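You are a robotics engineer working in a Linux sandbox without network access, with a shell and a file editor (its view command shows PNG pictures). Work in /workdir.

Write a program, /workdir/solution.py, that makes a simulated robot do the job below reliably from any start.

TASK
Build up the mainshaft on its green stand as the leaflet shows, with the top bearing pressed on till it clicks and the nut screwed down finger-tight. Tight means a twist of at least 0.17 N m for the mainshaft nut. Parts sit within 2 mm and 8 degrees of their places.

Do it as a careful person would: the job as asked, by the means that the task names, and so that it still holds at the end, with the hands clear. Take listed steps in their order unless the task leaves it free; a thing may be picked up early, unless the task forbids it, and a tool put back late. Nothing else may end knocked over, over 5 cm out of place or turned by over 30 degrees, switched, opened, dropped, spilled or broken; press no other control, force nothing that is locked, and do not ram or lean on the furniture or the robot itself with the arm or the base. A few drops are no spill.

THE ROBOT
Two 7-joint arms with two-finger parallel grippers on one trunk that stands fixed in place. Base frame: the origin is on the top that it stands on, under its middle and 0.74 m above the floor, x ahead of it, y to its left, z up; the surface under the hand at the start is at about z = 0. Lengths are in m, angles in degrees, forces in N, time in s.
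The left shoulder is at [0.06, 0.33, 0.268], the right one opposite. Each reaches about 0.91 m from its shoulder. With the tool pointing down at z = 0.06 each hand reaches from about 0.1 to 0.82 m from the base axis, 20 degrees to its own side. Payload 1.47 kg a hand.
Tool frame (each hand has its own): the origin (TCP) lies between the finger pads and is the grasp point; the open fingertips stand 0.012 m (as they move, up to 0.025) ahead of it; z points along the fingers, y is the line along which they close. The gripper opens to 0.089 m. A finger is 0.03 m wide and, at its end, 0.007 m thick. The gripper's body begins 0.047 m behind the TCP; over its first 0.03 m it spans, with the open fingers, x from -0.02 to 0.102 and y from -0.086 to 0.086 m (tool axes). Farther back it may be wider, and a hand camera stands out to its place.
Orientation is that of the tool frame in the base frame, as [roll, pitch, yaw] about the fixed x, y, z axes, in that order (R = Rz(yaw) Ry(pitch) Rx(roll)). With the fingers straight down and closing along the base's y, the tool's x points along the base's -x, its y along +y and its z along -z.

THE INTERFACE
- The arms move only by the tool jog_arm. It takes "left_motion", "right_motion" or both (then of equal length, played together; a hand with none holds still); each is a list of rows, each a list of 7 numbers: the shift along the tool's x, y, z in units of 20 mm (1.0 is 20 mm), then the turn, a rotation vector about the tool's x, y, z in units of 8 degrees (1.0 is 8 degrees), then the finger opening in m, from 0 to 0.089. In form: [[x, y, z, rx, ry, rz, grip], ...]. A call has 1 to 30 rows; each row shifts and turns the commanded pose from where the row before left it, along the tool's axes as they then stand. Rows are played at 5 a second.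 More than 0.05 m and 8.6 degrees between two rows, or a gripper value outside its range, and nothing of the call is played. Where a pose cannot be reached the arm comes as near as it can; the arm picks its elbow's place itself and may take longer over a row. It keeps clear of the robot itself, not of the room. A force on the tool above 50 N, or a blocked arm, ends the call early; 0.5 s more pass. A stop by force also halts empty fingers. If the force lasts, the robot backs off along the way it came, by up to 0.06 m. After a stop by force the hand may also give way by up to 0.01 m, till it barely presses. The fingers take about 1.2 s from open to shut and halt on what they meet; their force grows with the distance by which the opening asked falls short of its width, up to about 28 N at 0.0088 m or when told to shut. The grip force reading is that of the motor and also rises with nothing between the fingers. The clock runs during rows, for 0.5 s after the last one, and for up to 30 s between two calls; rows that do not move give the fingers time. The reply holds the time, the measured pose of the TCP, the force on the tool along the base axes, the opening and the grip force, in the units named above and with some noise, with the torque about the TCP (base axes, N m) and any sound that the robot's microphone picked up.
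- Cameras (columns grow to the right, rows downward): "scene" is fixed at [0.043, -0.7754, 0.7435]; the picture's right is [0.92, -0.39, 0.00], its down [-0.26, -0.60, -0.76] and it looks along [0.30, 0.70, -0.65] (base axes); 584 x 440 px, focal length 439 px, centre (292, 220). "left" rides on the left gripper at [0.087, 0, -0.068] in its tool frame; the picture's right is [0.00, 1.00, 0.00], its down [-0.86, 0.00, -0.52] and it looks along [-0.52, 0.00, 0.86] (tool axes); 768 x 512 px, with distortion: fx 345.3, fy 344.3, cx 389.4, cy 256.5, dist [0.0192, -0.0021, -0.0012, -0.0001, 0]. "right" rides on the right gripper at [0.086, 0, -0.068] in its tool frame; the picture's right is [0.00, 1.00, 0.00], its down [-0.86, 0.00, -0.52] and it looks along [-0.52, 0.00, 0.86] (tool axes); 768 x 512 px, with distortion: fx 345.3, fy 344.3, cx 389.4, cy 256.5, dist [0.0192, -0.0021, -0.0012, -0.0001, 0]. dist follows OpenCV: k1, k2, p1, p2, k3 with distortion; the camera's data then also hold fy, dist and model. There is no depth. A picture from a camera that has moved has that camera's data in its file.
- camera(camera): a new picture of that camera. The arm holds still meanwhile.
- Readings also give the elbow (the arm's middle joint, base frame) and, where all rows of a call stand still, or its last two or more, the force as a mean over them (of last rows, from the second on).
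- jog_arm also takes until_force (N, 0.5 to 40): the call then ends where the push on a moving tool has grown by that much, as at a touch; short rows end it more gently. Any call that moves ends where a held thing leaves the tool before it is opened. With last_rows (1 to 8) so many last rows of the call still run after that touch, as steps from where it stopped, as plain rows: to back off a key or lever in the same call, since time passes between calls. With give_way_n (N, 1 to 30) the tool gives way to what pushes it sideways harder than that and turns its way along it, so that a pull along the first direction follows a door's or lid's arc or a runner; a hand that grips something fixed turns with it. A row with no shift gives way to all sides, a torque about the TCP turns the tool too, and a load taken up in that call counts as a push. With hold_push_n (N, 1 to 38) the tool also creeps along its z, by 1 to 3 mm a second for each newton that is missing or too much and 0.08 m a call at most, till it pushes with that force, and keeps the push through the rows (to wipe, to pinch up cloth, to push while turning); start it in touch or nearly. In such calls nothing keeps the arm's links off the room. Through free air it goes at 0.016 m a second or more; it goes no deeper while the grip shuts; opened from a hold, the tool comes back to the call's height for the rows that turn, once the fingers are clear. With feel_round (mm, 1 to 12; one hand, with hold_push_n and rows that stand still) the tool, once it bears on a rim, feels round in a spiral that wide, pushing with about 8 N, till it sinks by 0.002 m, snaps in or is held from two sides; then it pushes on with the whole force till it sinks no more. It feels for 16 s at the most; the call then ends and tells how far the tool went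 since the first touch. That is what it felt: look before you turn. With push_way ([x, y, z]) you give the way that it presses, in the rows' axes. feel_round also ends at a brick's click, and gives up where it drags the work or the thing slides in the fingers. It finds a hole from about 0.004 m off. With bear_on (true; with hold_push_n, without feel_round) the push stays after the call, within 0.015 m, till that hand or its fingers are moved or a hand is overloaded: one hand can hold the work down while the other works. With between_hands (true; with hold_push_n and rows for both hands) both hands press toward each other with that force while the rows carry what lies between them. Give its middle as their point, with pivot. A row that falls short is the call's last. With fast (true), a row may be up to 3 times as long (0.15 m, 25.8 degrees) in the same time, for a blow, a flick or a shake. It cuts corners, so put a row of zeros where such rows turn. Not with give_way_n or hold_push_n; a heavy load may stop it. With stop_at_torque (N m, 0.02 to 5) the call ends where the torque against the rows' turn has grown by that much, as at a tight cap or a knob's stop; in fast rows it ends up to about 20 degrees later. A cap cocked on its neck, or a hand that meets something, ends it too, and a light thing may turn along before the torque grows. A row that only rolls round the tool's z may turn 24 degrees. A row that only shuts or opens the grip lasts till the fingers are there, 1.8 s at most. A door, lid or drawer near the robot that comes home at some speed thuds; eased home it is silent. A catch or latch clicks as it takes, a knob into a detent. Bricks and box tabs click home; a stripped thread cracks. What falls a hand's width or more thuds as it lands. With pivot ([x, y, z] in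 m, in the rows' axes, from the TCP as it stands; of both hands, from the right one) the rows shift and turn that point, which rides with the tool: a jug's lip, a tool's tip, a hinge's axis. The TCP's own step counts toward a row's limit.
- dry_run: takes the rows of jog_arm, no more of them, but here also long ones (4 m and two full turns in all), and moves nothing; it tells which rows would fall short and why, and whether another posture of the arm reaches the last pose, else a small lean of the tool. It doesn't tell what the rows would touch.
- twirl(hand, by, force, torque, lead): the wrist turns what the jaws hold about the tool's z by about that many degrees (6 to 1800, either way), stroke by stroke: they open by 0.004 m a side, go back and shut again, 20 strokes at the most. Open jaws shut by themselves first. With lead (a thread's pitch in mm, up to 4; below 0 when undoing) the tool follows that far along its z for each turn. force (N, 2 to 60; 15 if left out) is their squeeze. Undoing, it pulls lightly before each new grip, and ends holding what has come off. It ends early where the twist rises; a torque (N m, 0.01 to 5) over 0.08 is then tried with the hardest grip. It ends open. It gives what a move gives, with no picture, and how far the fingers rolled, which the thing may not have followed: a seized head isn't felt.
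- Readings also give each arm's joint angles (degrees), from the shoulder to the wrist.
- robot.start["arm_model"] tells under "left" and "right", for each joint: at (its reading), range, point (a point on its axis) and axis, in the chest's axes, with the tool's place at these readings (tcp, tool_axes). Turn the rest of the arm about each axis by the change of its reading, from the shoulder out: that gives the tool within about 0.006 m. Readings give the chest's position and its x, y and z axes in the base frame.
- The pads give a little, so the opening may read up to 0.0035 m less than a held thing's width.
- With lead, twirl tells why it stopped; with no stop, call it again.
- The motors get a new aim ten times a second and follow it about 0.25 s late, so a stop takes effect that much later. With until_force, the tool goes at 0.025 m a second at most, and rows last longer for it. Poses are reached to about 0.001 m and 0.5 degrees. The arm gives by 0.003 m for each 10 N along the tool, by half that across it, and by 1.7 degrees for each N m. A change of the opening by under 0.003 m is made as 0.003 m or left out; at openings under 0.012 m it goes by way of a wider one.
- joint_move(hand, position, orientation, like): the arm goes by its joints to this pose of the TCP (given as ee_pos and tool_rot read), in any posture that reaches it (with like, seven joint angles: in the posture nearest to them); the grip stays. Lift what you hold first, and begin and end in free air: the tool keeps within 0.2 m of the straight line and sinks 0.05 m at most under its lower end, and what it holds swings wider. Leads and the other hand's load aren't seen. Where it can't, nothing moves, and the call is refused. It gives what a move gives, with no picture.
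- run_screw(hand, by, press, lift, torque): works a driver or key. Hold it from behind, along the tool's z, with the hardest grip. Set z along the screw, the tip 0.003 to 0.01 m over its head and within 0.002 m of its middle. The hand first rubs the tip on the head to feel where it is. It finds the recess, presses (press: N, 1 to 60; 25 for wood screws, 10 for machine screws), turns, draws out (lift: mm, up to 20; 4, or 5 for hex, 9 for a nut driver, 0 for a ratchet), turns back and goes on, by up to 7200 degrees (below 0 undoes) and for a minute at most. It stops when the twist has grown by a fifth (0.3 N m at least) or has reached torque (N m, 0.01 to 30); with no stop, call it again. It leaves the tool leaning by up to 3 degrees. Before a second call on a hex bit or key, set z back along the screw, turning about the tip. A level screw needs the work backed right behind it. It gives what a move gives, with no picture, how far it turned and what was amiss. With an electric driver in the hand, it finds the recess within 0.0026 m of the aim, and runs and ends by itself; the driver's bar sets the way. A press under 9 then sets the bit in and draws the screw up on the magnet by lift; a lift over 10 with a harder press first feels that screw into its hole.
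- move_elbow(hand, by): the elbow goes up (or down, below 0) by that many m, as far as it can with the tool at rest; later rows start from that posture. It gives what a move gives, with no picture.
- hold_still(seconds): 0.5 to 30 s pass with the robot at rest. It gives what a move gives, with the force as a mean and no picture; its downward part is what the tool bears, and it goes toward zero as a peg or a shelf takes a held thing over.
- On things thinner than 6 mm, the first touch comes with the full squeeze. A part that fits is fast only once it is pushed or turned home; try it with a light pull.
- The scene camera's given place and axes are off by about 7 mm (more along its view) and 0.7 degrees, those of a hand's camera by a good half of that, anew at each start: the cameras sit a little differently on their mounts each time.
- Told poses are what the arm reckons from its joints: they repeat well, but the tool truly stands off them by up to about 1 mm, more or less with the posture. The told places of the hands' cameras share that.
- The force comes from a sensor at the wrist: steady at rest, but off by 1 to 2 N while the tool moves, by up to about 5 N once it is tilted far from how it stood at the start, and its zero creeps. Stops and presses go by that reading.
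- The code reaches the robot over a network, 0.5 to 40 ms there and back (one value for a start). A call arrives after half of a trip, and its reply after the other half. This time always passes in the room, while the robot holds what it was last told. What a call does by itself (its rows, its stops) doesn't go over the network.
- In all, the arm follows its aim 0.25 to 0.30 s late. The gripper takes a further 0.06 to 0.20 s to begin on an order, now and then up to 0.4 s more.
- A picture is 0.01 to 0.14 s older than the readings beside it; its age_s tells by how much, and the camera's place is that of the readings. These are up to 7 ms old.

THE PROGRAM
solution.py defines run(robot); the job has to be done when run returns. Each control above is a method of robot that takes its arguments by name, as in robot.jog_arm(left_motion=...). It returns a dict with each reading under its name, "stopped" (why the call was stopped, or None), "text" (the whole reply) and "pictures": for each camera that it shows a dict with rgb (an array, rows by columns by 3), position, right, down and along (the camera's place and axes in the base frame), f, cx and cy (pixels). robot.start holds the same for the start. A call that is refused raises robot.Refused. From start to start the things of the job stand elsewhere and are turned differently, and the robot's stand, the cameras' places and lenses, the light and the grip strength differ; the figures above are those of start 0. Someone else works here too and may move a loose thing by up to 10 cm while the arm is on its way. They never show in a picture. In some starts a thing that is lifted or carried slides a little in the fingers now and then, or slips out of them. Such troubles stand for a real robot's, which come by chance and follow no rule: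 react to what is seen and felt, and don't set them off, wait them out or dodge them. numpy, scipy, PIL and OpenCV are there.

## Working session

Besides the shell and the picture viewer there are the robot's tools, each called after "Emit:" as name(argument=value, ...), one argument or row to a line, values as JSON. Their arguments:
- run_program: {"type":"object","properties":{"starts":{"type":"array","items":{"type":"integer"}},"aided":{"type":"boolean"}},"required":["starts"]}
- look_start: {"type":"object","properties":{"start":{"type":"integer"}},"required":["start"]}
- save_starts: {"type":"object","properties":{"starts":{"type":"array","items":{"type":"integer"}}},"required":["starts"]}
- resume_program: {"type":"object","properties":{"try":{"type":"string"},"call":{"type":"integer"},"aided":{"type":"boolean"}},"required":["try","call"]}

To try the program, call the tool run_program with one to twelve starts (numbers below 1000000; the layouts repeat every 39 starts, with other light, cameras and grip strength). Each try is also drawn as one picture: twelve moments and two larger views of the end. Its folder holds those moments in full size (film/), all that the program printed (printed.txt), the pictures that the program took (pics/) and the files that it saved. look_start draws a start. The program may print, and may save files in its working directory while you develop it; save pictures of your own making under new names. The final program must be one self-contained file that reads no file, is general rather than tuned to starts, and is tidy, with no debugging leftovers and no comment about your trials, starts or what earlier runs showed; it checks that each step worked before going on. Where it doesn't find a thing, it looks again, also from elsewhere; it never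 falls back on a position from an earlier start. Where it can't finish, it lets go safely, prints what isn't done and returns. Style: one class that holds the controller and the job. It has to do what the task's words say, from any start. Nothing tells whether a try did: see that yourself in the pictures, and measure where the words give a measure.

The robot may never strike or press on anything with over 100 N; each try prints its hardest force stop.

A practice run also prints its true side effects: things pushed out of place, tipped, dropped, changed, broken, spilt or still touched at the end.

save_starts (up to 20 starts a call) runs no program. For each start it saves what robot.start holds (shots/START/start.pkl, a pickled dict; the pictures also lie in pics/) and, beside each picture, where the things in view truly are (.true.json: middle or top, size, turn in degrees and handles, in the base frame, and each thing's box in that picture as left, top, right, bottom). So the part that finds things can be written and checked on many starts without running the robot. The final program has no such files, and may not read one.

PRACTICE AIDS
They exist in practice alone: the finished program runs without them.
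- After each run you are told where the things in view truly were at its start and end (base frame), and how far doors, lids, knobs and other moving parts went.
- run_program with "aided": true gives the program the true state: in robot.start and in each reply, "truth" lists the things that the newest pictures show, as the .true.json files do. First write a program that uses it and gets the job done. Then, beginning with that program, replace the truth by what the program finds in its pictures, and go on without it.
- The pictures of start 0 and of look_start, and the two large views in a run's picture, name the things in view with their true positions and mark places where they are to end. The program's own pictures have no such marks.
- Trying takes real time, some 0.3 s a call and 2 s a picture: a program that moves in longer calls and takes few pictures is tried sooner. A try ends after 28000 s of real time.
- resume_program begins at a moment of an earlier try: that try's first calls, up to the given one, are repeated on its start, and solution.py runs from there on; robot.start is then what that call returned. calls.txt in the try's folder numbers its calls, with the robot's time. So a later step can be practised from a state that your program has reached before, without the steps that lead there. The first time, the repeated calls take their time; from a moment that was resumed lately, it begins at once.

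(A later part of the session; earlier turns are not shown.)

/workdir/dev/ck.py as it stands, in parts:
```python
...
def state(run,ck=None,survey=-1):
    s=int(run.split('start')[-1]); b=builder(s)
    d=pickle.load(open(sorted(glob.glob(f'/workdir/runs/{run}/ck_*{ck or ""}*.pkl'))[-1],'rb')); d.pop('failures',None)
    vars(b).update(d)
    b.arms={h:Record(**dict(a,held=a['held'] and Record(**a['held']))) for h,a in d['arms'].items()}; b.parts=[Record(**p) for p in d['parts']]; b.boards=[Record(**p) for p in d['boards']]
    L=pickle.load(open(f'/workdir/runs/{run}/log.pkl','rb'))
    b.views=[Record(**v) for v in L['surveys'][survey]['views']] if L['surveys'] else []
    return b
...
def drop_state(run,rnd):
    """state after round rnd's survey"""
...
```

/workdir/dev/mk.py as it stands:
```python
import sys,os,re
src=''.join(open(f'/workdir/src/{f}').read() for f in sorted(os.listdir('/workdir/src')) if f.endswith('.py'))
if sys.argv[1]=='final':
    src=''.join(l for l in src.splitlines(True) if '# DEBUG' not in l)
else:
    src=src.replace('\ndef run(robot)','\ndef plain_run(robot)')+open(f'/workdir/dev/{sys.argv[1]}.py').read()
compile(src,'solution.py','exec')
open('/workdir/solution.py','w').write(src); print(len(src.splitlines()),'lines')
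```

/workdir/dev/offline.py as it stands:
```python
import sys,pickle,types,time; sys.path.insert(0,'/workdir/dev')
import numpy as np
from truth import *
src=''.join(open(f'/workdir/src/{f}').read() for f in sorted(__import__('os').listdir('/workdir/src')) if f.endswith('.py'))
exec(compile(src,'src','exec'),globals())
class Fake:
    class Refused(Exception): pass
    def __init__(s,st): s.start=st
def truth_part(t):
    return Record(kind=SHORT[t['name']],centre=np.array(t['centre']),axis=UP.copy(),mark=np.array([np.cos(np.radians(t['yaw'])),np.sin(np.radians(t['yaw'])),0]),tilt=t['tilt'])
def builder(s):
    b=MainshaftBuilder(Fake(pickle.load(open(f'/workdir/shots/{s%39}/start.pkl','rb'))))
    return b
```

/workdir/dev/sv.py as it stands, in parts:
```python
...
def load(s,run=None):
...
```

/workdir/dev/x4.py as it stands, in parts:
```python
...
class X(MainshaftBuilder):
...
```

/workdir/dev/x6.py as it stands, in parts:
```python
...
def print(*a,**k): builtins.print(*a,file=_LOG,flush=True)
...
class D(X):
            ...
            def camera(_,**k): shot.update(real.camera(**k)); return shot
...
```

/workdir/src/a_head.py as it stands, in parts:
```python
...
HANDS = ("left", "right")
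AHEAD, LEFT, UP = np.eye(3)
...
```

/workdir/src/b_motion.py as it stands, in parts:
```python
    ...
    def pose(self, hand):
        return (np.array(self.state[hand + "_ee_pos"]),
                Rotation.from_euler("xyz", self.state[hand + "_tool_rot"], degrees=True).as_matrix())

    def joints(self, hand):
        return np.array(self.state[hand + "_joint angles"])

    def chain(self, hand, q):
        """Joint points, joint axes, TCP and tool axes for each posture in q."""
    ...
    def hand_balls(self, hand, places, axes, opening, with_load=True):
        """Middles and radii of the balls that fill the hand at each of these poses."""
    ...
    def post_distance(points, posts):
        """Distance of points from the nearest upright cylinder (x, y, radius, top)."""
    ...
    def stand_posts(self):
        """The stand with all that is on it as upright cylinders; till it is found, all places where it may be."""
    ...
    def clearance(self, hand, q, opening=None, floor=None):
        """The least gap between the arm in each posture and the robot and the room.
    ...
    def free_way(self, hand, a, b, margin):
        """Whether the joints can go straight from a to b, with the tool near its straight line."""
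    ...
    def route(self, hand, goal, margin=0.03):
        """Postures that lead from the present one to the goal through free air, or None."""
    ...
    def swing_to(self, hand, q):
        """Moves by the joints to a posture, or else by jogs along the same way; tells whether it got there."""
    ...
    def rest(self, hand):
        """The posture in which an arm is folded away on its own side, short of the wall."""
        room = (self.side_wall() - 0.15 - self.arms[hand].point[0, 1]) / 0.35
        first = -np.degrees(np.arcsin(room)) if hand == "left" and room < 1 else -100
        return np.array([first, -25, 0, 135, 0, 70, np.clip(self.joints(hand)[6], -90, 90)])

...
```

Emit:
run_program(
  starts=[1001,1005,1010,1014,1019,1023,1028,1033],
  aided=true,
)

```text
start 1001: the program ran to its end; ended at 984 s after 614 calls; force stops 1, the hardest at 84 N; side effects: none; picture: runs/048_start1001/film.png
truly, at the start (base frame, m): copper thrust ring middle [0.211, -0.079, 0.019], turned -95.0 degrees; needle bearing middle [0.404, 0.13, 0.018], turned 56.0 degrees; red-ringed gear middle [0.388, 0.206, 0.022], turned 24.0 degrees; brass synchro ring middle [0.19, 0.17, 0.02], turned -57.0 degrees; synchro hub middle [0.397, -0.219, 0.018], turned 145.0 degrees; grooved shift sleeve middle [0.275, 0.17, 0.021], turned -35.0 degrees; brass synchro ring middle [0.289, -0.172, 0.02], turned -29.0 degrees; needle bearing middle [0.322, -0.311, 0.018], turned 136.0 degrees; blue-ringed gear middle [0.17, -0.193, 0.022], turned -39.0 degrees; yellow-ringed gear middle [0.119, 0.025, 0.009], turned -86.0 degrees; green-ringed gear middle [0.3, -0.066, 0.017], turned 57.0 degrees; black lock washer middle [0.275, 0.34, 0.019], turned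 53.0 degrees; mainshaft bearing middle [0.113, -0.09, 0.007], turned 101.0 degrees; mainshaft nut middle [0.34, 0.03, 0.007], turned -176.0 degrees; mainshaft leaflet middle [0.573, 0.067, 0.133], turned -90.0 degrees; left gear board middle [0.275, 0.255, 0.009], turned -90.0 degrees
truly, at the end (base frame, m): copper thrust ring middle [0.059, 0.129, 0.002], turned 155.0 degrees; brass synchro ring middle [0.172, 0.193, 0.017], turned -56.0 degrees; synchro hub middle [0.397, -0.219, 0.018], turned 145.0 degrees; brass synchro ring middle [0.289, -0.172, 0.02], turned -29.0 degrees; needle bearing middle [0.263, 0.12, 0.018], turned -150.0 degrees; blue-ringed gear middle [0.17, -0.193, 0.022], turned -39.0 degrees; yellow-ringed gear middle [0.126, 0.268, 0.009], turned -7.0 degrees; distance sleeve middle [0.157, 0.326, 0.015], turned -63.0 degrees; green-ringed gear middle [0.3, -0.066, 0.017], turned 57.0 degrees; black lock washer middle [0.066, 0.046, 0.002], turned 137.0 degrees; mainshaft bearing middle [0.113, -0.09, 0.007], turned 101.0 degrees; mainshaft nut middle [0.093, 0.26, 0.014], turned 127.0 degrees; left gear board middle [0.275, 0.255, 0.009], turned -90.0 degrees; flange nut middle [0.24, 0.686, 0.082], turned -90.0 degrees; pump cover middle [0.24, 0.63, 0.069], turned -90.0 degrees; flange nut middle [0.24, 0.574, 0.082], turned -90.0 degrees

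start 1005: the program ran to its end; ended at 835 s after 570 calls; force stops 1, the hardest at 50 N; side effects: ms hub was dropped, not set down; ms second was dropped, not set down; picture: runs/048_start1005/film.png
truly, at the start (base frame, m): copper thrust ring middle [0.229, -0.113, 0.019], turned -86.0 degrees; needle bearing middle [0.267, 0.347, 0.017], turned -165.0 degrees; red-ringed gear middle [0.259, 0.247, 0.022], turned -39.0 degrees; brass synchro ring middle [0.251, 0.121, 0.02], turned -56.0 degrees; synchro hub middle [0.263, -0.426, 0.009], turned -49.0 degrees; grooved shift sleeve middle [0.155, 0.013, 0.012], turned 7.0 degrees; brass synchro ring middle [0.319, -0.192, 0.02], turned -20.0 degrees; needle bearing middle [0.407, -0.269, 0.022], turned 164.0 degrees; blue-ringed gear middle [0.207, -0.326, 0.018], turned 126.0 degrees; distance sleeve middle [0.395, 0.037, 0.006], turned -88.0 degrees; green-ringed gear middle [0.371, -0.079, 0.017], turned -47.0 degrees; black lock washer middle [0.332, 0.293, 0.019], turned 54.0 degrees; mainshaft bearing middle [0.139, -0.23, 0.007], turned 162.0 degrees; mainshaft nut middle [0.471, 0.01, 0.007], turned 79.0 degrees
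truly, at the end (base frame, m): copper thrust ring middle [0.229, -0.113, 0.019], turned -86.0 degrees; needle bearing middle [0.267, 0.347, 0.017], turned -165.0 degrees; red-ringed gear middle [0.258, 0.249, 0.022], turned -40.0 degrees; brass synchro ring middle [0.246, 0.142, 0.018], turned -50.0 degrees; synchro hub middle [0.443, 0.008, 0.009], turned -164.0 degrees; grooved shift sleeve middle [0.154, 0.013, 0.012], turned 7.0 degrees; brass synchro ring middle [0.397, 0.177, 0.012], turned -56.0 degrees; needle bearing middle [0.254, -0.063, 0.024], turned -123.0 degrees; blue-ringed gear middle [0.254, -0.185, 0.022], turned 88.0 degrees; yellow-ringed gear middle [0.1, 0.158, 0.009], turned 180.0 degrees; distance sleeve middle [0.219, -0.07, 0.014], turned 52.0 degrees; green-ringed gear middle [0.371, -0.079, 0.017], turned -47.0 degrees; black lock washer middle [0.109, 0.08, 0.001], turned 17.0 degrees; mainshaft bearing middle [0.324, 0.152, 0.016], turned 37.0 degrees; mainshaft leaflet middle [0.616, -0.018, 0.133], turned -91.0 degrees; left gear board middle [0.334, 0.208, 0.009], turned -89.0 degrees

start 1010: the program ran to its end; ended at 987 s after 664 calls; force stops 0; side effects: ms bearing was dropped, not set down; ms sleeve was dropped, not set down; ms first was dropped, not set down; ms hub was dropped, not set down; picture: runs/048_start1010/film.png
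truly, at the start (base frame, m): copper thrust ring middle [0.24, -0.12, 0.019], turned -90.0 degrees; needle bearing middle [0.125, 0.16, 0.013], turned -48.0 degrees; red-ringed gear middle [0.432, 0.291, 0.022], turned 96.0 degrees; brass synchro ring middle [0.24, 0.12, 0.02], turned -57.0 degrees; synchro hub middle [0.418, -0.119, 0.018], turned 1.0 degrees; grooved shift sleeve middle [0.166, -0.014, 0.012], turned 75.0 degrees; brass synchro ring middle [0.325, -0.205, 0.02], turned -24.0 degrees; needle bearing middle [0.292, -0.064, 0.017], turned -167.0 degrees; blue-ringed gear middle [0.131, -0.116, 0.013], turned 142.0 degrees; yellow-ringed gear middle [0.37, 0.027, 0.009], turned 132.0 degrees; distance sleeve middle [0.152, 0.278, 0.006], turned 116.0 degrees; green-ringed gear middle [0.446, -0.193, 0.017], turned 172.0 degrees; black lock washer middle [0.325, 0.29, 0.019], turned 53.0 degrees; mainshaft bearing middle [0.406, -0.376, 0.007], turned -177.0 degrees; mainshaft nut middle [0.38, -0.048, 0.007], turned 8.0 degrees; left gear board middle [0.325, 0.205, 0.009], turned -90.0 degrees
truly, at the end (base frame, m): copper thrust ring middle [0.247, -0.129, 0.019], turned -113.0 degrees; needle bearing middle [0.115, 0.193, 0.013], turned -1.0 degrees; red-ringed gear middle [0.191, 0.135, 0.019], turned 102.0 degrees; brass synchro ring middle [0.243, 0.166, 0.016], turned -37.0 degrees; synchro hub middle [0.324, 0.2, 0.018], turned 62.0 degrees; grooved shift sleeve middle [0.442, 0.008, 0.012], turned 102.0 degrees; needle bearing middle [0.292, -0.064, 0.017], turned -167.0 degrees; blue-ringed gear middle [0.16, 0.194, 0.013], turned -162.0 degrees; yellow-ringed gear middle [0.396, -0.136, 0.018], turned 80.0 degrees; distance sleeve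 middle [0.397, 0.151, 0.015], turned 126.0 degrees; green-ringed gear middle [0.446, -0.193, 0.017], turned 172.0 degrees; black lock washer middle [0.136, -0.311, 0.002], turned 31.0 degrees; mainshaft bearing middle [0.253, -0.209, 0.016], turned -86.0 degrees; mainshaft nut middle [0.109, 0.127, 0.007], turned -130.0 degrees; left gear board middle [0.325, 0.205, 0.009], turned -90.0 degrees; pump gear middle [0.26, 0.41, 0.036], turned -90.0 degrees

start 1014: the program ran to its end; ended at 950 s after 666 calls; force stops 0; side effects: ms bearing was dropped, not set down; ms second was dropped, not set down; ms sleeve was dropped, not set down; picture: runs/048_start1014/film.png
truly, at the start (base frame, m): copper thrust ring middle [0.252, -0.112, 0.019], turned -89.0 degrees; needle bearing middle [0.191, 0.269, 0.017], turned 4.0 degrees; red-ringed gear middle [0.428, 0.178, 0.022], turned -147.0 degrees; brass synchro ring middle [0.243, 0.124, 0.02], turned -59.0 degrees; synchro hub middle [0.078, -0.134, 0.009], turned -127.0 degrees; grooved shift sleeve middle [0.328, 0.121, 0.021], turned -37.0 degrees; brass synchro ring middle [0.339, -0.195, 0.02], turned -23.0 degrees; needle bearing middle [0.422, -0.198, 0.022], turned 7.0 degrees; blue-ringed gear middle [0.423, -0.311, 0.022], turned -160.0 degrees; yellow-ringed gear middle [0.386, 0.015, 0.009], turned 166.0 degrees; distance sleeve middle [0.221, 0.32, 0.015], turned 159.0 degrees; green-ringed gear middle [0.122, -0.041, 0.008], turned -113.0 degrees; black lock washer middle [0.332, 0.291, 0.019], turned 51.0 degrees; mainshaft bearing middle [0.182, -0.405, 0.007], turned -74.0 degrees; mainshaft nut middle [0.083, 0.23, 0.007], turned 60.0 degrees
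truly, at the end (base frame, m): copper thrust ring middle [0.25, -0.111, 0.019], turned -87.0 degrees; needle bearing middle [0.29, -0.048, 0.025], turned 163.0 degrees; red-ringed gear middle [0.109, 0.102, 0.013], turned 103.0 degrees; brass synchro ring middle [0.238, 0.126, 0.02], turned -67.0 degrees; synchro hub middle [0.078, -0.134, 0.009], turned -127.0 degrees; grooved shift sleeve middle [0.467, 0.007, 0.012], turned -46.0 degrees; brass synchro ring middle [0.372, 0.176, 0.012], turned -92.0 degrees; needle bearing middle [0.292, 0.065, 0.016], turned -88.0 degrees; blue-ringed gear middle [0.254, -0.072, 0.024], turned -29.0 degrees; yellow-ringed gear middle [0.39, 0.023, 0.009], turned 158.0 degrees; distance sleeve middle [0.221, 0.32, 0.015], turned 159.0 degrees; green-ringed gear middle [0.121, -0.035, 0.008], turned -118.0 degrees; black lock washer middle [0.309, 0.222, 0.011], turned 145.0 degrees; mainshaft bearing middle [0.396, -0.136, 0.016], turned -15.0 degrees; mainshaft nut middle [0.083, 0.23, 0.007], turned 60.0 degrees; right gear board middle [0.339, -0.195, 0.009], turned -89.0 degrees

start 1019: the program ran to its end; ended at 1032 s after 699 calls; force stops 0; side effects: none; picture: runs/048_start1019/film.png
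truly, at the start (base frame, m): copper thrust ring middle [0.188, -0.169, 0.019], turned -90.0 degrees; needle bearing middle [0.189, 0.176, 0.022], turned 94.0 degrees; red-ringed gear middle [0.044, 0.182, 0.013], turned -66.0 degrees; brass synchro ring middle [0.19, 0.07, 0.02], turned -57.0 degrees; synchro hub middle [0.267, -0.13, 0.018], turned -125.0 degrees; grooved shift sleeve middle [0.275, 0.07, 0.021], turned -35.0 degrees; brass synchro ring middle [0.274, -0.253, 0.02], turned -24.0 degrees; needle bearing middle [0.246, -0.427, 0.013], turned 27.0 degrees; blue-ringed gear middle [0.366, -0.305, 0.022], turned -48.0 degrees; yellow-ringed gear middle [0.408, 0.239, 0.015], turned -171.0 degrees; distance sleeve middle [0.19, 0.24, 0.015], turned 20.0 degrees; green-ringed gear middle [0.354, -0.052, 0.008], turned -75.0 degrees; black lock washer middle [0.275, 0.24, 0.019], turned 53.0 degrees; mainshaft bearing middle [0.384, -0.227, 0.016], turned 14.0 degrees; mainshaft nut middle [0.345, 0.177, 0.016], turned -17.0 degrees; mainshaft leaflet middle [0.552, -0.068, 0.133], turned -90.0 degrees
truly, at the end (base frame, m): copper thrust ring middle [0.084, 0.103, 0.002], turned 147.0 degrees; needle bearing middle [0.189, 0.176, 0.022], turned 94.0 degrees; red-ringed gear middle [0.044, 0.182, 0.013], turned -66.0 degrees; brass synchro ring middle [0.19, 0.07, 0.02], turned -57.0 degrees; synchro hub middle [0.252, 0.15, 0.018], turned -6.0 degrees; grooved shift sleeve middle [0.275, 0.07, 0.021], turned -35.0 degrees; brass synchro ring middle [0.274, -0.254, 0.02], turned -24.0 degrees; needle bearing middle [0.036, -0.089, 0.013], turned 132.0 degrees; blue-ringed gear middle [0.366, -0.305, 0.022], turned -47.0 degrees; yellow-ringed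 gear middle [0.084, -0.139, 0.009], turned -175.0 degrees; distance sleeve middle [0.3, -0.449, 0.006], turned -125.0 degrees; green-ringed gear middle [0.354, -0.052, 0.008], turned -75.0 degrees; black lock washer middle [0.36, -0.098, 0.002], turned 132.0 degrees; mainshaft bearing middle [0.348, -0.209, 0.016], turned -64.0 degrees; mainshaft nut middle [0.198, -0.116, 0.007], turned 26.0 degrees; left gear board middle [0.275, 0.155, 0.009], turned -90.0 degrees

start 1023: the program ran to its end; ended at 779 s after 503 calls; force stops 0; side effects: ms spacer on the floor; ms bearing was dropped, not set down; ms sleeve was dropped, not set down; ms fourth was dropped, not set down; picture: runs/048_start1023/film.png
truly, at the start (base frame, m): copper thrust ring middle [0.19, -0.47, 0.019], turned -90.0 degrees; needle bearing middle [0.318, -0.24, 0.022], turned -85.0 degrees; red-ringed gear middle [0.36, -0.145, 0.022], turned -68.0 degrees; brass synchro ring middle [0.19, -0.23, 0.02], turned -57.0 degrees; synchro hub middle [0.186, -0.73, 0.009], turned 0.0 degrees; grooved shift sleeve middle [0.001, -0.195, 0.012], turned -107.0 degrees; brass synchro ring middle [0.275, -0.555, 0.02], turned -24.0 degrees; needle bearing middle [0.386, -0.628, 0.022], turned -82.0 degrees; blue-ringed gear middle [0.277, -0.455, 0.022], turned 2.0 degrees; yellow-ringed gear middle [0.327, -0.349, 0.009], turned 92.0 degrees; distance sleeve middle [0.191, -0.025, 0.015], turned -137.0 degrees; green-ringed gear middle [0.4, -0.373, 0.008], turned -174.0 degrees; black lock washer middle [0.275, -0.06, 0.019], turned 53.0 degrees; mainshaft bearing middle [0.068, -0.71, 0.007], turned -100.0 degrees; mainshaft nut middle [0.458, -0.076, 0.007], turned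 -72.0 degrees; flange nut middle [0.24, 0.174, 0.082], turned -90.0 degrees
truly, at the end (base frame, m): copper thrust ring middle [0.178, -0.469, 0.019], turned -84.0 degrees; needle bearing middle [0.318, -0.24, 0.022], turned -85.0 degrees; red-ringed gear middle [0.36, -0.145, 0.022], turned -68.0 degrees; brass synchro ring middle [0.19, -0.23, 0.02], turned -57.0 degrees; synchro hub middle [0.186, -0.73, 0.009], turned 0.0 degrees; grooved shift sleeve middle [0.229, -0.151, 0.021], turned -14.0 degrees; brass synchro ring middle [0.202, -0.464, 0.02], turned -128.0 degrees; needle bearing middle [0.386, -0.628, 0.022], turned -82.0 degrees; blue-ringed gear middle [0.277, -0.455, 0.022], turned 2.0 degrees; yellow-ringed gear middle [0.331, -0.339, 0.009], turned 94.0 degrees; green-ringed gear middle [0.348, -0.511, 0.017], turned -17.0 degrees; black lock washer middle [0.139, -0.406, 0.002], turned -134.0 degrees; mainshaft bearing middle [0.204, -0.583, 0.016], turned 86.0 degrees; mainshaft nut middle [0.259, -0.294, 0.013], turned -22.0 degrees; right gear board middle [0.275, -0.555, 0.009], turned -90.0 degrees; mainshaft leaflet middle [0.552, -0.386, 0.133], turned -95.0 degrees

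start 1028: the program ran to its end; ended at 920 s after 590 calls; force stops 0; side effects: none; picture: runs/048_start1028/film.png
truly, at the start (base frame, m): copper thrust ring middle [0.252, -0.009, 0.019], turned -88.0 degrees; red-ringed gear middle [0.395, 0.268, 0.022], turned 125.0 degrees; brass synchro ring middle [0.232, 0.229, 0.02], turned -58.0 degrees; synchro hub middle [0.109, 0.116, 0.009], turned -163.0 degrees; grooved shift sleeve middle [0.369, 0.142, 0.012], turned 55.0 degrees; brass synchro ring middle [0.34, -0.091, 0.02], turned -22.0 degrees; needle bearing middle [0.173, -0.097, 0.013], turned 41.0 degrees; yellow-ringed gear middle [0.216, 0.334, 0.018], turned -27.0 degrees; distance sleeve middle [0.441, 0.388, 0.015], turned 104.0 degrees; green-ringed gear middle [0.432, -0.219, 0.014], turned -9.0 degrees; black lock washer middle [0.321, 0.397, 0.019], turned 52.0 degrees; mainshaft bearing middle [0.428, -0.009, 0.016], turned 63.0 degrees; mainshaft nut middle [0.453, 0.095, 0.007], turned -120.0 degrees; mainshaft leaflet middle [0.613, 0.147, 0.133], turned -90.0 degrees; right gear board middle [0.34, -0.091, 0.009], turned -88.0 degrees
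truly, at the end (base frame, m):

start 1033: the program ran to its end; ended at 958 s after 662 calls; force stops 1, the hardest at 50 N; side effects: ms sleeve on the floor; picture: runs/048_start1033/film.png
truly, at the start (base frame, m): copper thrust ring middle [0.19, -0.17, 0.019], turned -90.0 degrees; needle bearing middle [0.313, 0.181, 0.022], turned 160.0 degrees; red-ringed gear middle [0.101, 0.006, 0.013], turned 127.0 degrees; brass synchro ring middle [0.194, 0.07, 0.02], turned -59.0 degrees; synchro hub middle [0.342, -0.386, 0.016], turned -144.0 degrees; grooved shift sleeve middle [0.356, 0.026, 0.021], turned -82.0 degrees; brass synchro ring middle [0.275, -0.255, 0.02], turned -24.0 degrees; needle bearing middle [0.401, -0.114, 0.013], turned 137.0 degrees; blue-ringed gear middle [0.078, -0.212, 0.013], turned 177.0 degrees; yellow-ringed gear middle [0.1, 0.14, 0.009], turned 163.0 degrees; distance sleeve middle [0.13, -0.072, 0.006], turned -82.0 degrees; green-ringed gear middle [0.409, -0.297, 0.014], turned 8.0 degrees; black lock washer middle [0.284, 0.238, 0.019], turned 51.0 degrees; mainshaft bearing middle [0.24, -0.445, 0.007], turned 43.0 degrees; mainshaft nut middle [0.348, -0.058, 0.007], turned -130.0 degrees; left gear board middle [0.282, 0.153, 0.009], turned -92.0 degrees
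truly, at the end (base frame, m):
```

```bash
cd /workdir; cp dev/final_v1.py solution.py; grep -hE "RESULT|drop failed|STOP|Traceback" runs/048_*/log.txt | cut -c1-200
```

```text
  STOP 136.2 stopped (left hand): the force on the tool passed its limit at 84 N (the readings are from after the stop); the commanded pose is now the measured one
drop failed nut RuntimeError('no way was found to drop')
  STOP 187.5 stopped in row 1 (left hand): the held thing left the tool; the commanded pose is now the measured one
RESULT 1001 0 copper rel [55.1 72.2  8. ] tilt 163: ok 0
RESULT 1001 0 washer rel [165.1  23.2  11. ] tilt 39: ok 0
RESULT 1001 0 yellow rel [-104.9  219.2    9. ] tilt 0: FAILED RuntimeError('no way was found to the yellow-ringed gear')
  STOP 542.5 stopped (left hand): the held thing left the tool; the commanded pose is now the measured one
drop failed washer RuntimeError('the lock washer slipped out of the fingers')
drop failed spacer RuntimeError('no way was found to the distance sleeve')
RESULT 1001 1 needle out of sight
drop failed needle RuntimeError('the needle bearing slipped out of the fingers')
RESULT 1001 2 copper rel [  5.1 189.2  11. ] tilt 180: ok 0
RESULT 1001 2 nut rel [-137.9  211.2   14. ] tilt 127: NOT FOUND
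RESULT 1001 2 washer rel [-164.9   -2.8    2. ] tilt 0: FAILED RuntimeError('no way was found to the lock washer')
RESULT 1005 0 nut rel [-162.3  -10.6   12. ] tilt 90: NOT FOUND
RESULT 1005 0 blue rel [-14.3 196.4  24. ] tilt 7: ok 0
  STOP 340.4 stopped in row 6 (left hand): the force on the tool passed its limit at 50 N (the readings are from after the stop); the commanded pose is now the measured one
RESULT 1005 0 washer rel [112.7 141.4  11. ] tilt 0: ok 0
RESULT 1005 0 bearing rel [-88.3 -22.6   7. ] tilt 180: ok 0
RESULT 1005 1 blue rel [ 15.7 215.4  26. ] tilt 14: ok 0
RESULT 1005 1 spacer rel [-62.3 -69.6  14. ] tilt 32: NOT FOUND
RESULT 1005 1 brass rel [-181.3   98.4    5. ] tilt 176: ok 0
RESULT 1005 1 needle rel [-27.3 -62.6  24. ] tilt 92: NOT FOUND
RESULT 1005 2 blue rel [ -1.3 114.4  30. ] tilt 160: ok 0
RESULT 1005 2 hub rel [-124.3 -108.6    9. ] tilt 0: ok 0
RESULT 1010 0 nut rel [ 53.8 145.1  16. ] tilt 0: FAILED RuntimeError('the mainshaft nut is not where it was seen')
RESULT 1010 0 spacer rel [44.8 72.1 12. ] tilt 23: ok 0
RESULT 1010 0 blue rel [-120.2  194.1   13. ] tilt 180: NOT FOUND
RESULT 1010 0 red rel [-89.2 135.1  19. ] tilt 156: NOT FOUND
RESULT 1010 1 brass rel [  71.8 -112.9   12. ] tilt 0: ok 0
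RESULT 1010 1 hub rel [ 36.8 104.1  18. ] tilt 0: ok 0
  STOP 605.8 stopped in row 3 (left hand): the held thing left the tool; the commanded pose is now the measured one
RESULT 1010 1 bearing rel [-14.2 122.1  23. ] tilt 162: ok 0
RESULT 1010 2 yellow rel [-228.2  -44.9    9. ] tilt 0: ok 1
RESULT 1010 2 shift rel [ -34.2 -126.9   24. ] tilt 6: ok 0
RESULT 1010 2 washer rel [-144.2 -310.9    2. ] tilt 0: FAILED RuntimeError('no way was found to the lock washer')
RESULT 1010 2 nut rel [-71.2 -28.9   7. ] tilt 180: ok 0
RESULT 1014 0 needle rel [11.5 65.6 16. ] tilt 90: NOT FOUND
RESULT 1014 0 brass rel [-100.5  -34.4    3. ] tilt 0: ok 0
RESULT 1014 0 shift rel [102.5 -37.4  16. ] tilt 9: ok 0
RESULT 1014 0 red rel [-149.5   29.6   13. ] tilt 0: ok 0
RESULT 1014 1 washer rel [-17.5 101.6  20. ] tilt 39: FAILED RuntimeError('the lock washer is not where it was seen')
RESULT 1014 1 red rel [-35.5 217.6  22. ] tilt 0: ok 0
RESULT 1014 1 shift rel [  33.5 -131.4   21. ] tilt 0: ok 0
RESULT 1014 1 bearing rel [-145.5  -62.4   17. ] tilt 30: ok 0
drop failed washer RuntimeError('the lock washer is not where it was seen')
RESULT 1014 2 bearing rel [-172.5   22.6    7. ] tilt 0: ok 0
RESULT 1014 2 blue rel [-26.5 -71.4  24. ] tilt 149: NOT FOUND
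RESULT 1014 2 needle rel [  9.5 -47.4  25. ] tilt 88: NOT FOUND
RESULT 1019 0 washer rel [-83.1  -3.4   2. ] tilt 0: ok 0
RESULT 1019 0 needle rel [ 83.9 185.6  22. ] tilt 0: ok 0
  STOP 399.7 stopped in row 2 (left hand): the held thing left the tool; the commanded pose is now the measured one
RESULT 1019 0 spacer rel [-232.1 -183.4   17. ] tilt 90: ok 0
RESULT 1019 0 yellow rel [-129.1   40.6    9. ] tilt 0: ok 0
  STOP 704.8 stopped in row 3 (right hand): the held thing left the tool; the commanded pose is now the measured one
RESULT 1019 1 washer rel [  0.9 -63.4   7. ] tilt 160: FAILED RuntimeError('the lock washer slipped out of the fingers')
RESULT 1019 1 bearing rel [-138.1    7.6    7. ] tilt 0: ok 0
RESULT 1019 1 spacer rel [  67.9 -142.4   15. ] tilt 180: ok 0
RESULT 1019 2 nut rel [-32.1 -66.4   7. ] tilt 0: NOT FOUND
RESULT 1019 2 bearing rel [-19.1 -59.4  20. ] tilt 9: ok 0
RESULT 1019 2 copper rel [-116.1   75.6    2. ] tilt 0: ok 0
  STOP 153.6 stopped in row 3 (right hand): the held thing left the tool; the commanded pose is now the measured one
drop failed blue RuntimeError('the blue-ringed gear slipped out of the fingers')
RESULT 1023 0 washer rel [-92.  -55.2   2. ] tilt 180: FAILED RuntimeError('no way was found to the lock washer')
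RESULT 1023 0 shift rel [ -43.  -149.2   28. ] tilt 166: ok 0
RESULT 1023 0 green rel [-102.    95.8    8. ] tilt 0: ok 1
drop failed washer RuntimeError('no way was found to the lock washer')
  STOP 390.0 stopped in row 3 (right hand): the held thing left the tool; the commanded pose is now the measured one
drop failed yellow RuntimeError('the yellow-ringed gear slipped out of the fingers')
RESULT 1023 1 shift rel [-42.  -80.2  23. ] tilt 156: ok 0
RESULT 1023 1 nut rel [28.  56.8 13. ] tilt 135: FAILED RuntimeError('no way was found to the mainshaft nut')
drop failed nut RuntimeError('no way was found to the mainshaft nut')
RESULT 1023 2 bearing rel [  10.  -154.2   16. ] tilt 0: ok 0
RESULT 1023 2 spacer rel [-742.   906.8 -723. ] tilt 90: NOT FOUND
  STOP 752.3 stopped in row 1 (right hand): the held thing left the tool; the commanded pose is now the measured one
  STOP 777.6 stopped (right hand): the held thing left the tool; the commanded pose is now the measured one
RESULT 1023 2 brass rel [ -9.  -86.2  12. ] tilt 0: FAILED RuntimeError('the brass synchro ring slipped out of the fingers')
RESULT 1028 0 needle rel [-234.7 -334.1   16. ] tilt 90: FAILED RuntimeError('no way was found to the needle bearing')
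RESULT 1028 0 bearing rel [-122.7    3.9    7. ] tilt 0: ok 0
RESULT 1028 0 nut rel [-32.7  68.9   7. ] tilt 180: ok 0
RESULT 1028 1 copper rel [-183.7  -89.1    2. ] tilt 180: ok 0
  STOP 710.1 stopped in row 3 (left hand): the held thing left the tool; the commanded pose is now the measured one
RESULT 1028 1 green rel [-33.7  82.9  15. ] tilt 156: FAILED RuntimeError('the green-ringed gear is not where it was seen')
RESULT 1028 1 needle rel [ -27.7 -166.1   22. ] tilt 0: ok 0
RESULT 1028 1 shift rel [-35.7  80.9  23. ] tilt 25: NOT FOUND
  STOP 770.7 stopped in row 3 (left hand): the held thing left the tool; the commanded pose is now the measured one
drop failed bearing RuntimeError('the mainshaft bearing slipped out of the fingers')
RESULT 1028 2 nut out of sight
RESULT 1028 2 washer out of sight
RESULT 1033 0 yellow rel [-162.9  -52.    24. ] tilt 90: FAILED RuntimeError('the yellow-ringed gear is not where it was seen')
RESULT 1033 0 shift rel [-2376.9 -1382.   -710. ] tilt 90: NOT FOUND
RESULT 1033 0 blue rel [  84.1 -209.    29. ] tilt 26: ok 0
RESULT 1033 0 copper rel [-102.9  -85.     2. ] tilt 0: ok 0
RESULT 1033 1 nut rel [  12.1 -188.    16. ] tilt 180: ok 0
  STOP 598.4 stopped in row 6 (left hand): the force on the tool passed its limit at 50 N (the readings are from after the stop); the commanded pose is now the measured one
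RESULT 1033 1 washer rel [ -41.9 -107.    19. ] tilt 0: ok 0
RESULT 1033 2 brass rel [-28.9 -54.   12. ] tilt 22: ok 0
RESULT 1033 2 nut rel [-29.9 190.   16. ] tilt 180: ok 0
RESULT 1033 2 bearing rel [-63.9  37.   15. ] tilt 158: ok 0
RESULT 1033 2 washer rel [-21.9  88.   14. ] tilt 24: FAILED RuntimeError('no way was found to the lock washer')
```

```bash
cd /workdir; grep -hE "RESULT" runs/048_*/log.txt | grep -c ": ok"; grep -hE "RESULT" runs/048_*/log.txt | wc -l; for s in 1001 1005 1033; do echo == $s; grep -B14 -A5 "passed its limit" runs/048_start$s/log.txt | cut -c1-170; done
```

```text
47
76
== 1001
survey 28 views 80.0 {'left': (True, array([ 0.8, -1.8, -1.5, 10.5,  3. ,  6.4])), 'right': (True, array([ 1.6, -1.3,  0.9, -3.1, -4.2, -3.4]))} 2 boards
  blue 170 -194 22 t0 0.99; bearing 114 -91 7 t0 0.95; brass 289 -172 20 t0 0.93; yellow 119 25 8 t0 0.89; copper 212 -80 19 t0 0.88; green 300 -67 16 t0 0.84; brass 190 
plan right 225 0 0.018 0.03 [ 59. -26.   0. 161.   0.  45.  14.]
  #0 sight copper [212.2 -80.3  19.1] tilt 1 score 0.98
  #1 sight copper [211.7 -80.7  18.4] tilt 1 score 1.01
  closed r 212.2 -79.8 39.8  F [0.4, 0.1, 0.4] 0.0 w 0.0412 27.9 
   ['heard: thud'] 112.0
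DROPPED copper [231.3 101.1 257.3] -20
plan left 94.27403277370465 0 0.018 0.46 [ 48.  10.   0. 124.  -3.  59. -35.]
  #2 sight nut [339.4  29.1   8. ] tilt 1 score 0.75
plan left 154.22834773403244 0 0.018 0.25 [ 47.  -1.  -0. 139.   0.  41.  21.]
  #3 sight nut [339.4  30.3   6.4] tilt 2 score 0.94
  #4 sight nut [339.   30.3   6. ] tilt 1 score 0.96
  closed l 339.2 29.8 27.9  F [-0.4, -0.1, 0.3] 0.0 w 0.0241 27.9 
  STOP 136.2 stopped (left hand): the force on the tool passed its limit at 84 N (the readings are from after the stop); the commanded pose is now the measured one
off posture left [ 63.1   0.9  -1.5 137.4 -26.1  51.6 123.6] [ 69.  21.  -0. 108. -13.  90. 164.]
no way False left [ 69.  21.  -0. 108. -13.  90. 164.]
drop failed nut RuntimeError('no way was found to drop')
  put down pitch 0 l 396.0 57.0 28.0 TOUCH F [-0.4, 0.5, 1.1] 0.0 w 0.0241 28.5 
plan left 135 15 0.018 0.72 [  7. -32.   0. 164. -10.  61. -32.]
== 1005
  #8 sight blue [264.7 194.6  24.4] tilt 7 score 1.06
  #9 sight blue [264.8 194.9  24.2] tilt 7 score 1.08
  closed l 265.5 192.1 48.6  F [0.2, 0.2, -0.4] -0.01 w 0.0516 27.8 
  #10 held blue [277.8  -1.5 260.6] tilt 2 score 1.02
     held [ 0.5  0.  24. ] -> [ 0.5  0.  24.9] pitch -0.2 -> 2.0
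  put down pitch 2 l 108.6 -88.8 38.7 TOUCH F [0.1, 0.0, -2.4] -0.01 w 0.0516 27.9 
RESULT 1005 0 blue rel [-14.3 196.4  24. ] tilt 7: ok 0
plan left 150 0 0.018 0.57 [ 30.  -6.   0. 145.  -0.  42.  -0.]
  #11 sight washer [391.9 140.   10.8] tilt 1 score 1.04
  #12 sight washer [392.3 139.7  11.9] tilt 1 score 1.02
  touch -3.0 l 391.9 140.3 31.6 TOUCH F [-0.1, 0.3, 0.5] -0.02 w 0.0492 0.0 
  closed l 391.8 140.4 33.5  F [0.0, -0.3, -0.1] -0.01 w 0.0304 28.5 
  #13 held washer [277.6  -1.6 260.3] tilt 1 score 0.91
     held [-0.2  0.  23. ] -> [-0.2  0.  24.1] pitch -0.1 -> -0.8
  STOP 340.4 stopped in row 6 (left hand): the force on the tool passed its limit at 50 N (the readings are from after the stop); the commanded pose is now the measured o
  put down pitch -1 l 107.3 80.0 25.0 stopped in row 6 (left hand): the force on the tool passed its limit at 50 N (the readings are from after the stop); the commanded p
RESULT 1005 0 washer rel [112.7 141.4  11. ] tilt 0: ok 0
plan right 150 0 0.018 0.53 [ 66. -14.   0. 154.  -0.  40.  96.]
  #14 sight bearing [193.9 -23.1   7.6] tilt 0 score 1.09
  #15 sight bearing [193.7 -23.4   7.4] tilt 1 score 1.04
  closed r 193.3 -23.1 26.2  F [0.5, 0.4, 0.2] -0.01 w 0.0468 27.7 
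== 1033
  #19 sight nut [ 241.5 -239.    15.6] tilt 0 score 0.84
  #20 sight nut [ 241.2 -239.1   14.8] tilt 1 score 0.84
  closed r 242.5 -239.3 38.2  F [0.2, 0.5, 0.4] 0.01 w 0.024 27.5 
  #21 held nut [229.9 -51.8 261.9] tilt 1 score 0.86
     held [ 5.4  0.  22.1] -> [ 4.4  0.  22.8] pitch 15.2 -> 14.5
  put down pitch 15 r 349.5 -209.7 38.8 TOUCH F [-0.5, 0.4, 0.7] 0.01 w 0.024 28.3 
RESULT 1033 1 nut rel [  12.1 -188.    16. ] tilt 180: ok 0
off posture left [  5.7   2.   22.  111.1  -1.2  67.  -21.1] [ 75.  14.   0. 118.   0.  48.   0.]
plan left 105 0 0.018 0.37 [ 75.  14.   0. 118.   0.  48.   0.]
  #22 sight washer [ 186.4 -159.1   19.9] tilt 3 score 0.89
  #23 sight washer [ 186.3 -158.7   19. ] tilt 0 score 0.90
  closed l 186.5 -159.0 42.3  F [-0.3, 0.0, 2.8] 0.0 w 0.03 27.3 
  #24 held washer [228.9 -50.1 261.2] tilt 0 score 0.87
     held [-0.7  0.  23.8] -> [-0.7  0.  24.4] pitch -0.2 -> -0.6
  STOP 598.4 stopped in row 6 (left hand): the force on the tool passed its limit at 50 N (the readings are from after the stop); the commanded pose is now the measured o
  put down pitch -1 l 84.2 101.0 25.5 stopped in row 6 (left hand): the force on the tool passed its limit at 50 N (the readings are from after the stop); the commanded p
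RESULT 1033 1 washer rel [ -41.9 -107.    19. ] tilt 0: ok 0
plan right 195 0 0.018 0.34 [ 19. -44.  -0. 172.  -0.  52.   4.]
  #25 sight brass [ 277.5 -256.8   19.5] tilt 0 score 0.82
  #26 sight brass [ 277.5 -256.7   19.6] tilt 1 score 0.89
  closed r 277.3 -256.5 39.0  F [0.0, 1.5, 0.4] 0.0 w 0.0499 27.8 
```

```bash
cd /workdir; grep -h -B3 "put down" runs/048_*/log.txt | grep -E "held (washer|copper|brass)|put down" | grep -A1 -E "held (washer|copper|brass)" | grep "put down" | cut -c1-110; grep -n -E "^ ?(8[0-9]|9[0-9]|10[0-9]|11[0-9])\b" runs/048_start1001/calls.txt | cut -c1-260 | tail -32; ls runs/048_start1001/ runs/048_start1001/film
```

```text
  put down pitch 16 l 61.7 126.7 27.3 TOUCH F [0.3, 0.8, 1.0] -0.01 w 0.0412 27.7 
  put down pitch -30 l 296.9 268.6 38.0 TOUCH F [-0.4, 0.8, 0.5] -0.05 w 0.0305 26.9 
  put down pitch -1 r 59.4 128.1 23.9 TOUCH F [0.0, -0.6, 0.3] -0.01 w 0.0403 26.5 
  put down pitch -1 l 107.3 80.0 25.0 stopped in row 6 (left hand): the force on the tool passed its limit at 
  put down pitch -4 r 395.0 172.9 33.0 TOUCH F [-0.3, 0.1, 0.9] -0.02 w 0.0504 27.7 
  put down pitch -0 r 108.2 -88.9 23.4 TOUCH F [-0.7, 0.5, 0.2] 0.0 w 0.0496 27.7 
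  put down pitch 1 r 372.8 176.5 32.5 TOUCH F [-0.4, -0.7, 0.6] -0.01 w 0.0504 28.1 
  put down pitch -0 r 252.3 150.1 34.6 TOUCH F [0.2, -0.4, 1.0] 0.0 w 0.0307 27.5 
  put down pitch -1 l 84.2 101.8 24.4 TOUCH F [0.2, -0.4, 1.1] 0.0 w 0.0416 28.0 
  put down pitch 14 l 446.9 107.8 27.4 TOUCH F [-0.2, 0.6, 0.2] -0.01 w 0.0403 26.8 
  put down pitch -1 l 349.3 99.8 33.6 TOUCH F [-0.1, 0.4, 1.1] -0.01 w 0.0404 28.0 
  put down pitch -1 l 84.2 101.0 25.5 stopped in row 6 (left hand): the force on the tool passed its limit at 
  put down pitch 14 r 349.8 -209.4 35.1 TOUCH F [-0.4, 0.2, 0.9] -0.01 w 0.0492 28.1 
88:88 123.9 s camera
89:89 124.7 s jog_arm
90:90 126.6 s joint_move
91:91 126.6 s dry_run
92:92 126.6 s camera
93:93 127.7 s jog_arm
94:94 127.7 s camera
95:95 128.5 s jog_arm
96:96 129.9 s jog_arm
97:97 131.2 s jog_arm
98:98 132.2 s jog_arm
99:99 133.3 s jog_arm
100:100 136.2 s joint_move
101:101 142.3 s joint_move
102:102 142.3 s dry_run
103:103 143.6 s jog_arm
104:104 145.6 s jog_arm
105:105 146.3 s jog_arm
106:106 147.2 s jog_arm
107:107 148.6 s jog_arm
108:108 152.7 s joint_move
109:109 152.7 s dry_run
110:110 152.7 s camera
111:111 153.7 s jog_arm
112:112 153.7 s camera
113:113 154.5 s jog_arm
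114:114 155.7 s jog_arm
115:115 157.0 s jog_arm
116:116 158.2 s jog_arm
117:117 159.3 s jog_arm
118:118 169.6 s joint_move
119:119 171.2 s joint_move
runs/048_start1001/:
calls.txt
ck_00295.6_round0.pkl
ck_00695.1_round1.pkl
ck_00923.0_round2.pkl
film
film.png
log.pkl
log.txt
pics
printed.txt
solution.py
sv0.pkl
sv1.pkl
sv2.pkl
sv3.pkl

runs/048_start1001/film:
00_0s.png
01_34s.png
02_58s.png
03_114s.png
04_144s.png
05_212s.png
06_265s.png
07_410s.png
08_507s.png
09_721s.png
10_850s.png
11_984s.png
```

```bash
cd /workdir/dev; cat > /tmp/i.py <<'EOF'
import sys; sys.path.insert(0,'/workdir/dev')
from ck import *
np.set_printoptions(suppress=True,precision=3,linewidth=200)
b=drop_state('048_start1001',0)
print(b.stand)
A=np.array([47,-1,0,139,0,41,21.]); S=np.array([63.1,0.9,-1.5,137.4,-26.1,51.6,123.6]); G=np.array([69,21,0,108,-13,90,164.])
b.state=dict(b.state); b.state['right_joint angles']=b.rest('right').tolist(); b.state['left_joint angles']=A.tolist()
b.arms['left'].opening=0.012
for nm,q in (('A',A),('S',S),('G',G)):
    p,a,t,R=b.chain('left',q); print(nm,t[0],R[0][:,2],R[0][:,0],b.clearance('left',q[None],floor=0.03))
for e in (S,G):
    q=np.linspace(A,e,12); print(b.clearance('left',q,floor=0.03)); print(b.chain('left',q)[2].T)
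print(b.free_way('left',A,G,0.03))
for k in range(4):
    b.random=np.random.default_rng(k); print([q.round() for q in b.route('left',G)])
EOF
python /tmp/i.py
```

```text
[0.231 0.049]
A [0.343 0.027 0.114] [ 0.012 -0.013 -1.   ] [ 0.899 -0.438  0.016] [0.057]
S [0.3   0.021 0.11 ] [ 0.25   0.263 -0.932] [0.674 0.644 0.363] [-0.007]
G [ 0.247 -0.002  0.133] [-0.01   0.653 -0.757] [-0.003  0.757  0.653] [-0.005]
[ 0.057  0.054  0.05   0.042  0.034  0.026  0.02   0.013  0.007  0.001 -0.004 -0.007]
[[0.343 0.337 0.331 0.326 0.321 0.317 0.313 0.31  0.307 0.304 0.302 0.3  ]
 [0.027 0.026 0.025 0.025 0.024 0.024 0.024 0.023 0.023 0.023 0.022 0.021]
 [0.114 0.112 0.111 0.11  0.109 0.108 0.108 0.107 0.108 0.108 0.109 0.11 ]]
[ 0.057  0.056  0.048  0.036  0.025  0.015  0.008  0.006  0.007  0.001 -0.003 -0.005]
[[ 0.343  0.332  0.322  0.312  0.302  0.293  0.285  0.276  0.268  0.261  0.254  0.247]
 [ 0.027  0.021  0.016  0.012  0.009  0.006  0.004  0.003  0.002  0.001 -0.    -0.002]
 [ 0.114  0.111  0.11   0.109  0.109  0.11   0.112  0.114  0.117  0.122  0.127  0.133]]
True
[array([ 69.,  21.,   0., 108., -13.,  90., 164.])]
[array([ 69.,  21.,   0., 108., -13.,  90., 164.])]
[array([ 69.,  21.,   0., 108., -13.,  90., 164.])]
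[array([ 69.,  21.,   0., 108., -13.,  90., 164.])]
```

View /workdir/runs/048_start1001/film/04_144s.png

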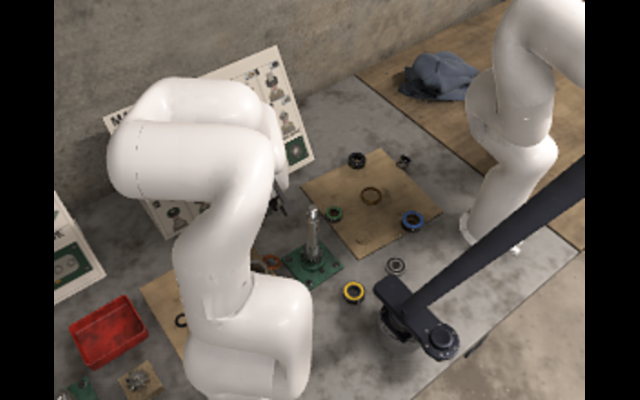

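```bash
cd /workdir/dev; cat >> /tmp/i.py <<'EOF'
b.stack_top=0
b.arms['left'].held=Record(kind='nut',centre=np.array([0,0,0.021]),axis=-UP)
q=np.linspace(A,G,13); p,a,t,R=b.chain('left',q)
for op in (0.012,0.024):
    balls,rad=b.hand_balls('left',t,R,op)
    g=b.post_distance(balls,b.stand_posts())-rad
    print(g.min(axis=1),g.argmin(axis=1))
print((g[-4:,:12]*1000).round())
print(balls[-3:,10:12], R[-3])
EOF
python /tmp/i.py | tail -22
```

```text
 [ 0.114  0.111  0.11   0.109  0.109  0.11   0.112  0.114  0.117  0.122  0.127  0.133]]
True
[array([ 69.,  21.,   0., 108., -13.,  90., 164.])]
[array([ 69.,  21.,   0., 108., -13.,  90., 164.])]
[array([ 69.,  21.,   0., 108., -13.,  90., 164.])]
[array([ 69.,  21.,   0., 108., -13.,  90., 164.])]
[0.065 0.063 0.057 0.05  0.041 0.031 0.023 0.018 0.018 0.021 0.018 0.014 0.012] [ 5  4  6  6 12 12 12 12 12 12 24 24 24]
[0.065 0.063 0.057 0.05  0.039 0.027 0.018 0.013 0.013 0.018 0.013 0.011 0.012] [ 5  4  6  6 12 12 12 12 12 12 24 24 24]
[[187. 155. 124.  95.  72.  77.  48.  56.  80.  36.  52.  64.]
 [194. 162. 130. 101.  76.  77.  55.  57.  77.  44.  33.  57.]
 [202. 169. 137. 107.  81.  77.  63.  59.  74.  53.  20.  54.]
 [210. 177. 145. 114.  87.  77.  71.  62.  71.  62.  18.  56.]]
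[[[ 0.293  0.03   0.222]
  [ 0.285 -0.008  0.233]]

 [[ 0.271  0.025  0.232]
  [ 0.267 -0.014  0.24 ]]

 [[ 0.247  0.018  0.24 ]
  [ 0.248 -0.022  0.245]]] [[ 0.353  0.934 -0.049]
 [ 0.789 -0.268  0.553]
 [ 0.504 -0.234 -0.832]]
```

```bash
cd /workdir; cat dev/x4.py > dev/x7.py; cat >> dev/x7.py <<'EOF'

def run(robot):
    import builtins
    st=pickle.load(open('/workdir/shots/%d/start.pkl'%(1001%39),'rb'))
    class R: start=st; Refused=robot.Refused
    x=X(R()); x.robot=robot; x.state=robot.start
    for h in HANDS: x.arms[h].aim=x.pose(h)
    A=x.joints('left'); G=np.array([69,21,0,108,-13,90,164.]); builtins.print(A,x.joints('right'),x.state['left_gripper_width'])
    for k in np.linspace(0,1,15)[6:]:
        q=A+k*(G-A); ok=x.swing_to('left',q); builtins.print(round(k,2),ok,x.joints('left'),q.round(),x.state['left_force'],x.state['stopped'])
        if not ok: break
    robot.camera(camera='left'); robot.camera(camera='scene')
EOF
python dev/mk.py x7
```

```text
1882 lines
```

Emit:
resume_program(
  try="048_start1001",
  call=99,
)

```text
start 1001: the program ran to its end; ended at 143 s after 11 calls; force stops 0; side effects: ms nut is still touched; picture: runs/049_start1001/film.png
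truly, at the start (base frame, m): copper thrust ring middle [0.211, -0.079, 0.019], turned -95.0 degrees; needle bearing middle [0.404, 0.13, 0.018], turned 56.0 degrees; red-ringed gear middle [0.388, 0.206, 0.022], turned 24.0 degrees; brass synchro ring middle [0.19, 0.17, 0.02], turned -57.0 degrees; synchro hub middle [0.397, -0.219, 0.018], turned 145.0 degrees; grooved shift sleeve middle [0.275, 0.17, 0.021], turned -35.0 degrees; brass synchro ring middle [0.289, -0.172, 0.02], turned -29.0 degrees; needle bearing middle [0.322, -0.311, 0.018], turned 136.0 degrees; blue-ringed gear middle [0.17, -0.193, 0.022], turned -39.0 degrees; yellow-ringed gear middle [0.119, 0.025, 0.009], turned -86.0 degrees; green-ringed gear middle [0.3, -0.066, 0.017], turned 57.0 degrees; black lock washer middle [0.275, 0.34, 0.019], turned 53.0 degrees; mainshaft bearing middle [0.113, -0.09, 0.007], turned 101.0 degrees; mainshaft nut middle [0.34, 0.03, 0.007], turned -176.0 degrees; mainshaft leaflet middle [0.573, 0.067, 0.133], turned -90.0 degrees; left gear board middle [0.275, 0.255, 0.009], turned -90.0 degrees
truly, at the end (base frame, m): copper thrust ring middle [0.286, 0.121, 0.008], turned 69.0 degrees; needle bearing middle [0.404, 0.13, 0.018], turned 56.0 degrees; red-ringed gear middle [0.388, 0.206, 0.022], turned 24.0 degrees; brass synchro ring middle [0.19, 0.17, 0.02], turned -57.0 degrees; synchro hub middle [0.397, -0.219, 0.018], turned 145.0 degrees; grooved shift sleeve middle [0.275, 0.17, 0.021], turned -35.0 degrees; brass synchro ring middle [0.289, -0.172, 0.02], turned -29.0 degrees; needle bearing middle [0.322, -0.311, 0.018], turned 136.0 degrees; blue-ringed gear middle [0.17, -0.193, 0.022], turned -39.0 degrees; yellow-ringed gear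 middle [0.119, 0.025, 0.009], turned -86.0 degrees; green-ringed gear middle [0.3, -0.066, 0.017], turned 57.0 degrees; black lock washer middle [0.275, 0.34, 0.019], turned 53.0 degrees; mainshaft bearing middle [0.113, -0.09, 0.007], turned 101.0 degrees; mainshaft nut middle [0.247, 0.013, 0.116], turned -53.0 degrees; right gear board middle [0.289, -0.172, 0.009], turned -95.0 degrees; left gear board middle [0.275, 0.255, 0.009], turned -90.0 degrees
[ 45.1  -0.5   2.  139.1   0.1  41.5  21.1] [-97.1 -25.1  -2.5 135.   -1.1  70.1  13.4] 0.0241
0.43 True [ 50.4   8.6   6.3 125.9  -6.2  62.3  82.8] [ 55.   9.   1. 126.  -6.  62.  82.] [0.3, 0.3, -0.2] None
0.5 True [ 52.   10.4   6.3 123.3  -7.5  66.1  93.1] [ 57.  10.   1. 124.  -6.  66.  93.] [0.3, -0.1, -0.3] None
0.57 True [ 57.8  11.5   2.  121.6  -7.6  69.  103.1] [ 59.  12.   1. 121.  -7.  69. 103.] [0.7, 0.1, -0.5] None
0.64 True [ 59.5  13.2   1.8 119.3  -8.7  72.5 113.2] [ 60.  13.   1. 119.  -8.  73. 113.] [0.5, 0.1, -0.3] None
0.71 True [ 61.2  15.    1.5 116.8  -9.3  76.4 123.3] [ 62.  15.   1. 117.  -9.  76. 123.] [0.6, 0.0, -0.4] None
0.79 True [ 63.2  16.4   1.2 114.7 -10.4  79.7 133.4] [ 64.  16.   0. 115. -10.  80. 133.] [0.0, -0.1, -0.1] None
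0.86 True [ 65.2  17.8   0.6 112.6 -11.2  83.  143.8] [ 66.  18.   0. 112. -11.  83. 144.] [0.6, 0.1, -0.4] None
0.93 True [ 67.5  19.6   0.  110.1 -12.2  86.7 153.8] [ 67.  19.   0. 110. -12.  87. 154.] [0.6, -0.1, -0.6] None
1.0 True [ 69.7  20.9  -0.7 108.2 -13.1  89.7 163.8] [ 69.  21.   0. 108. -13.  90. 164.] [0.5, -0.1, -0.7] None
```

```bash
cd /workdir; sed -i 's/for k in np.linspace(0,1,15)\[6:\]:/for k in [1.0]:/' dev/x7.py; python dev/mk.py x7
```

```text
1882 lines
```

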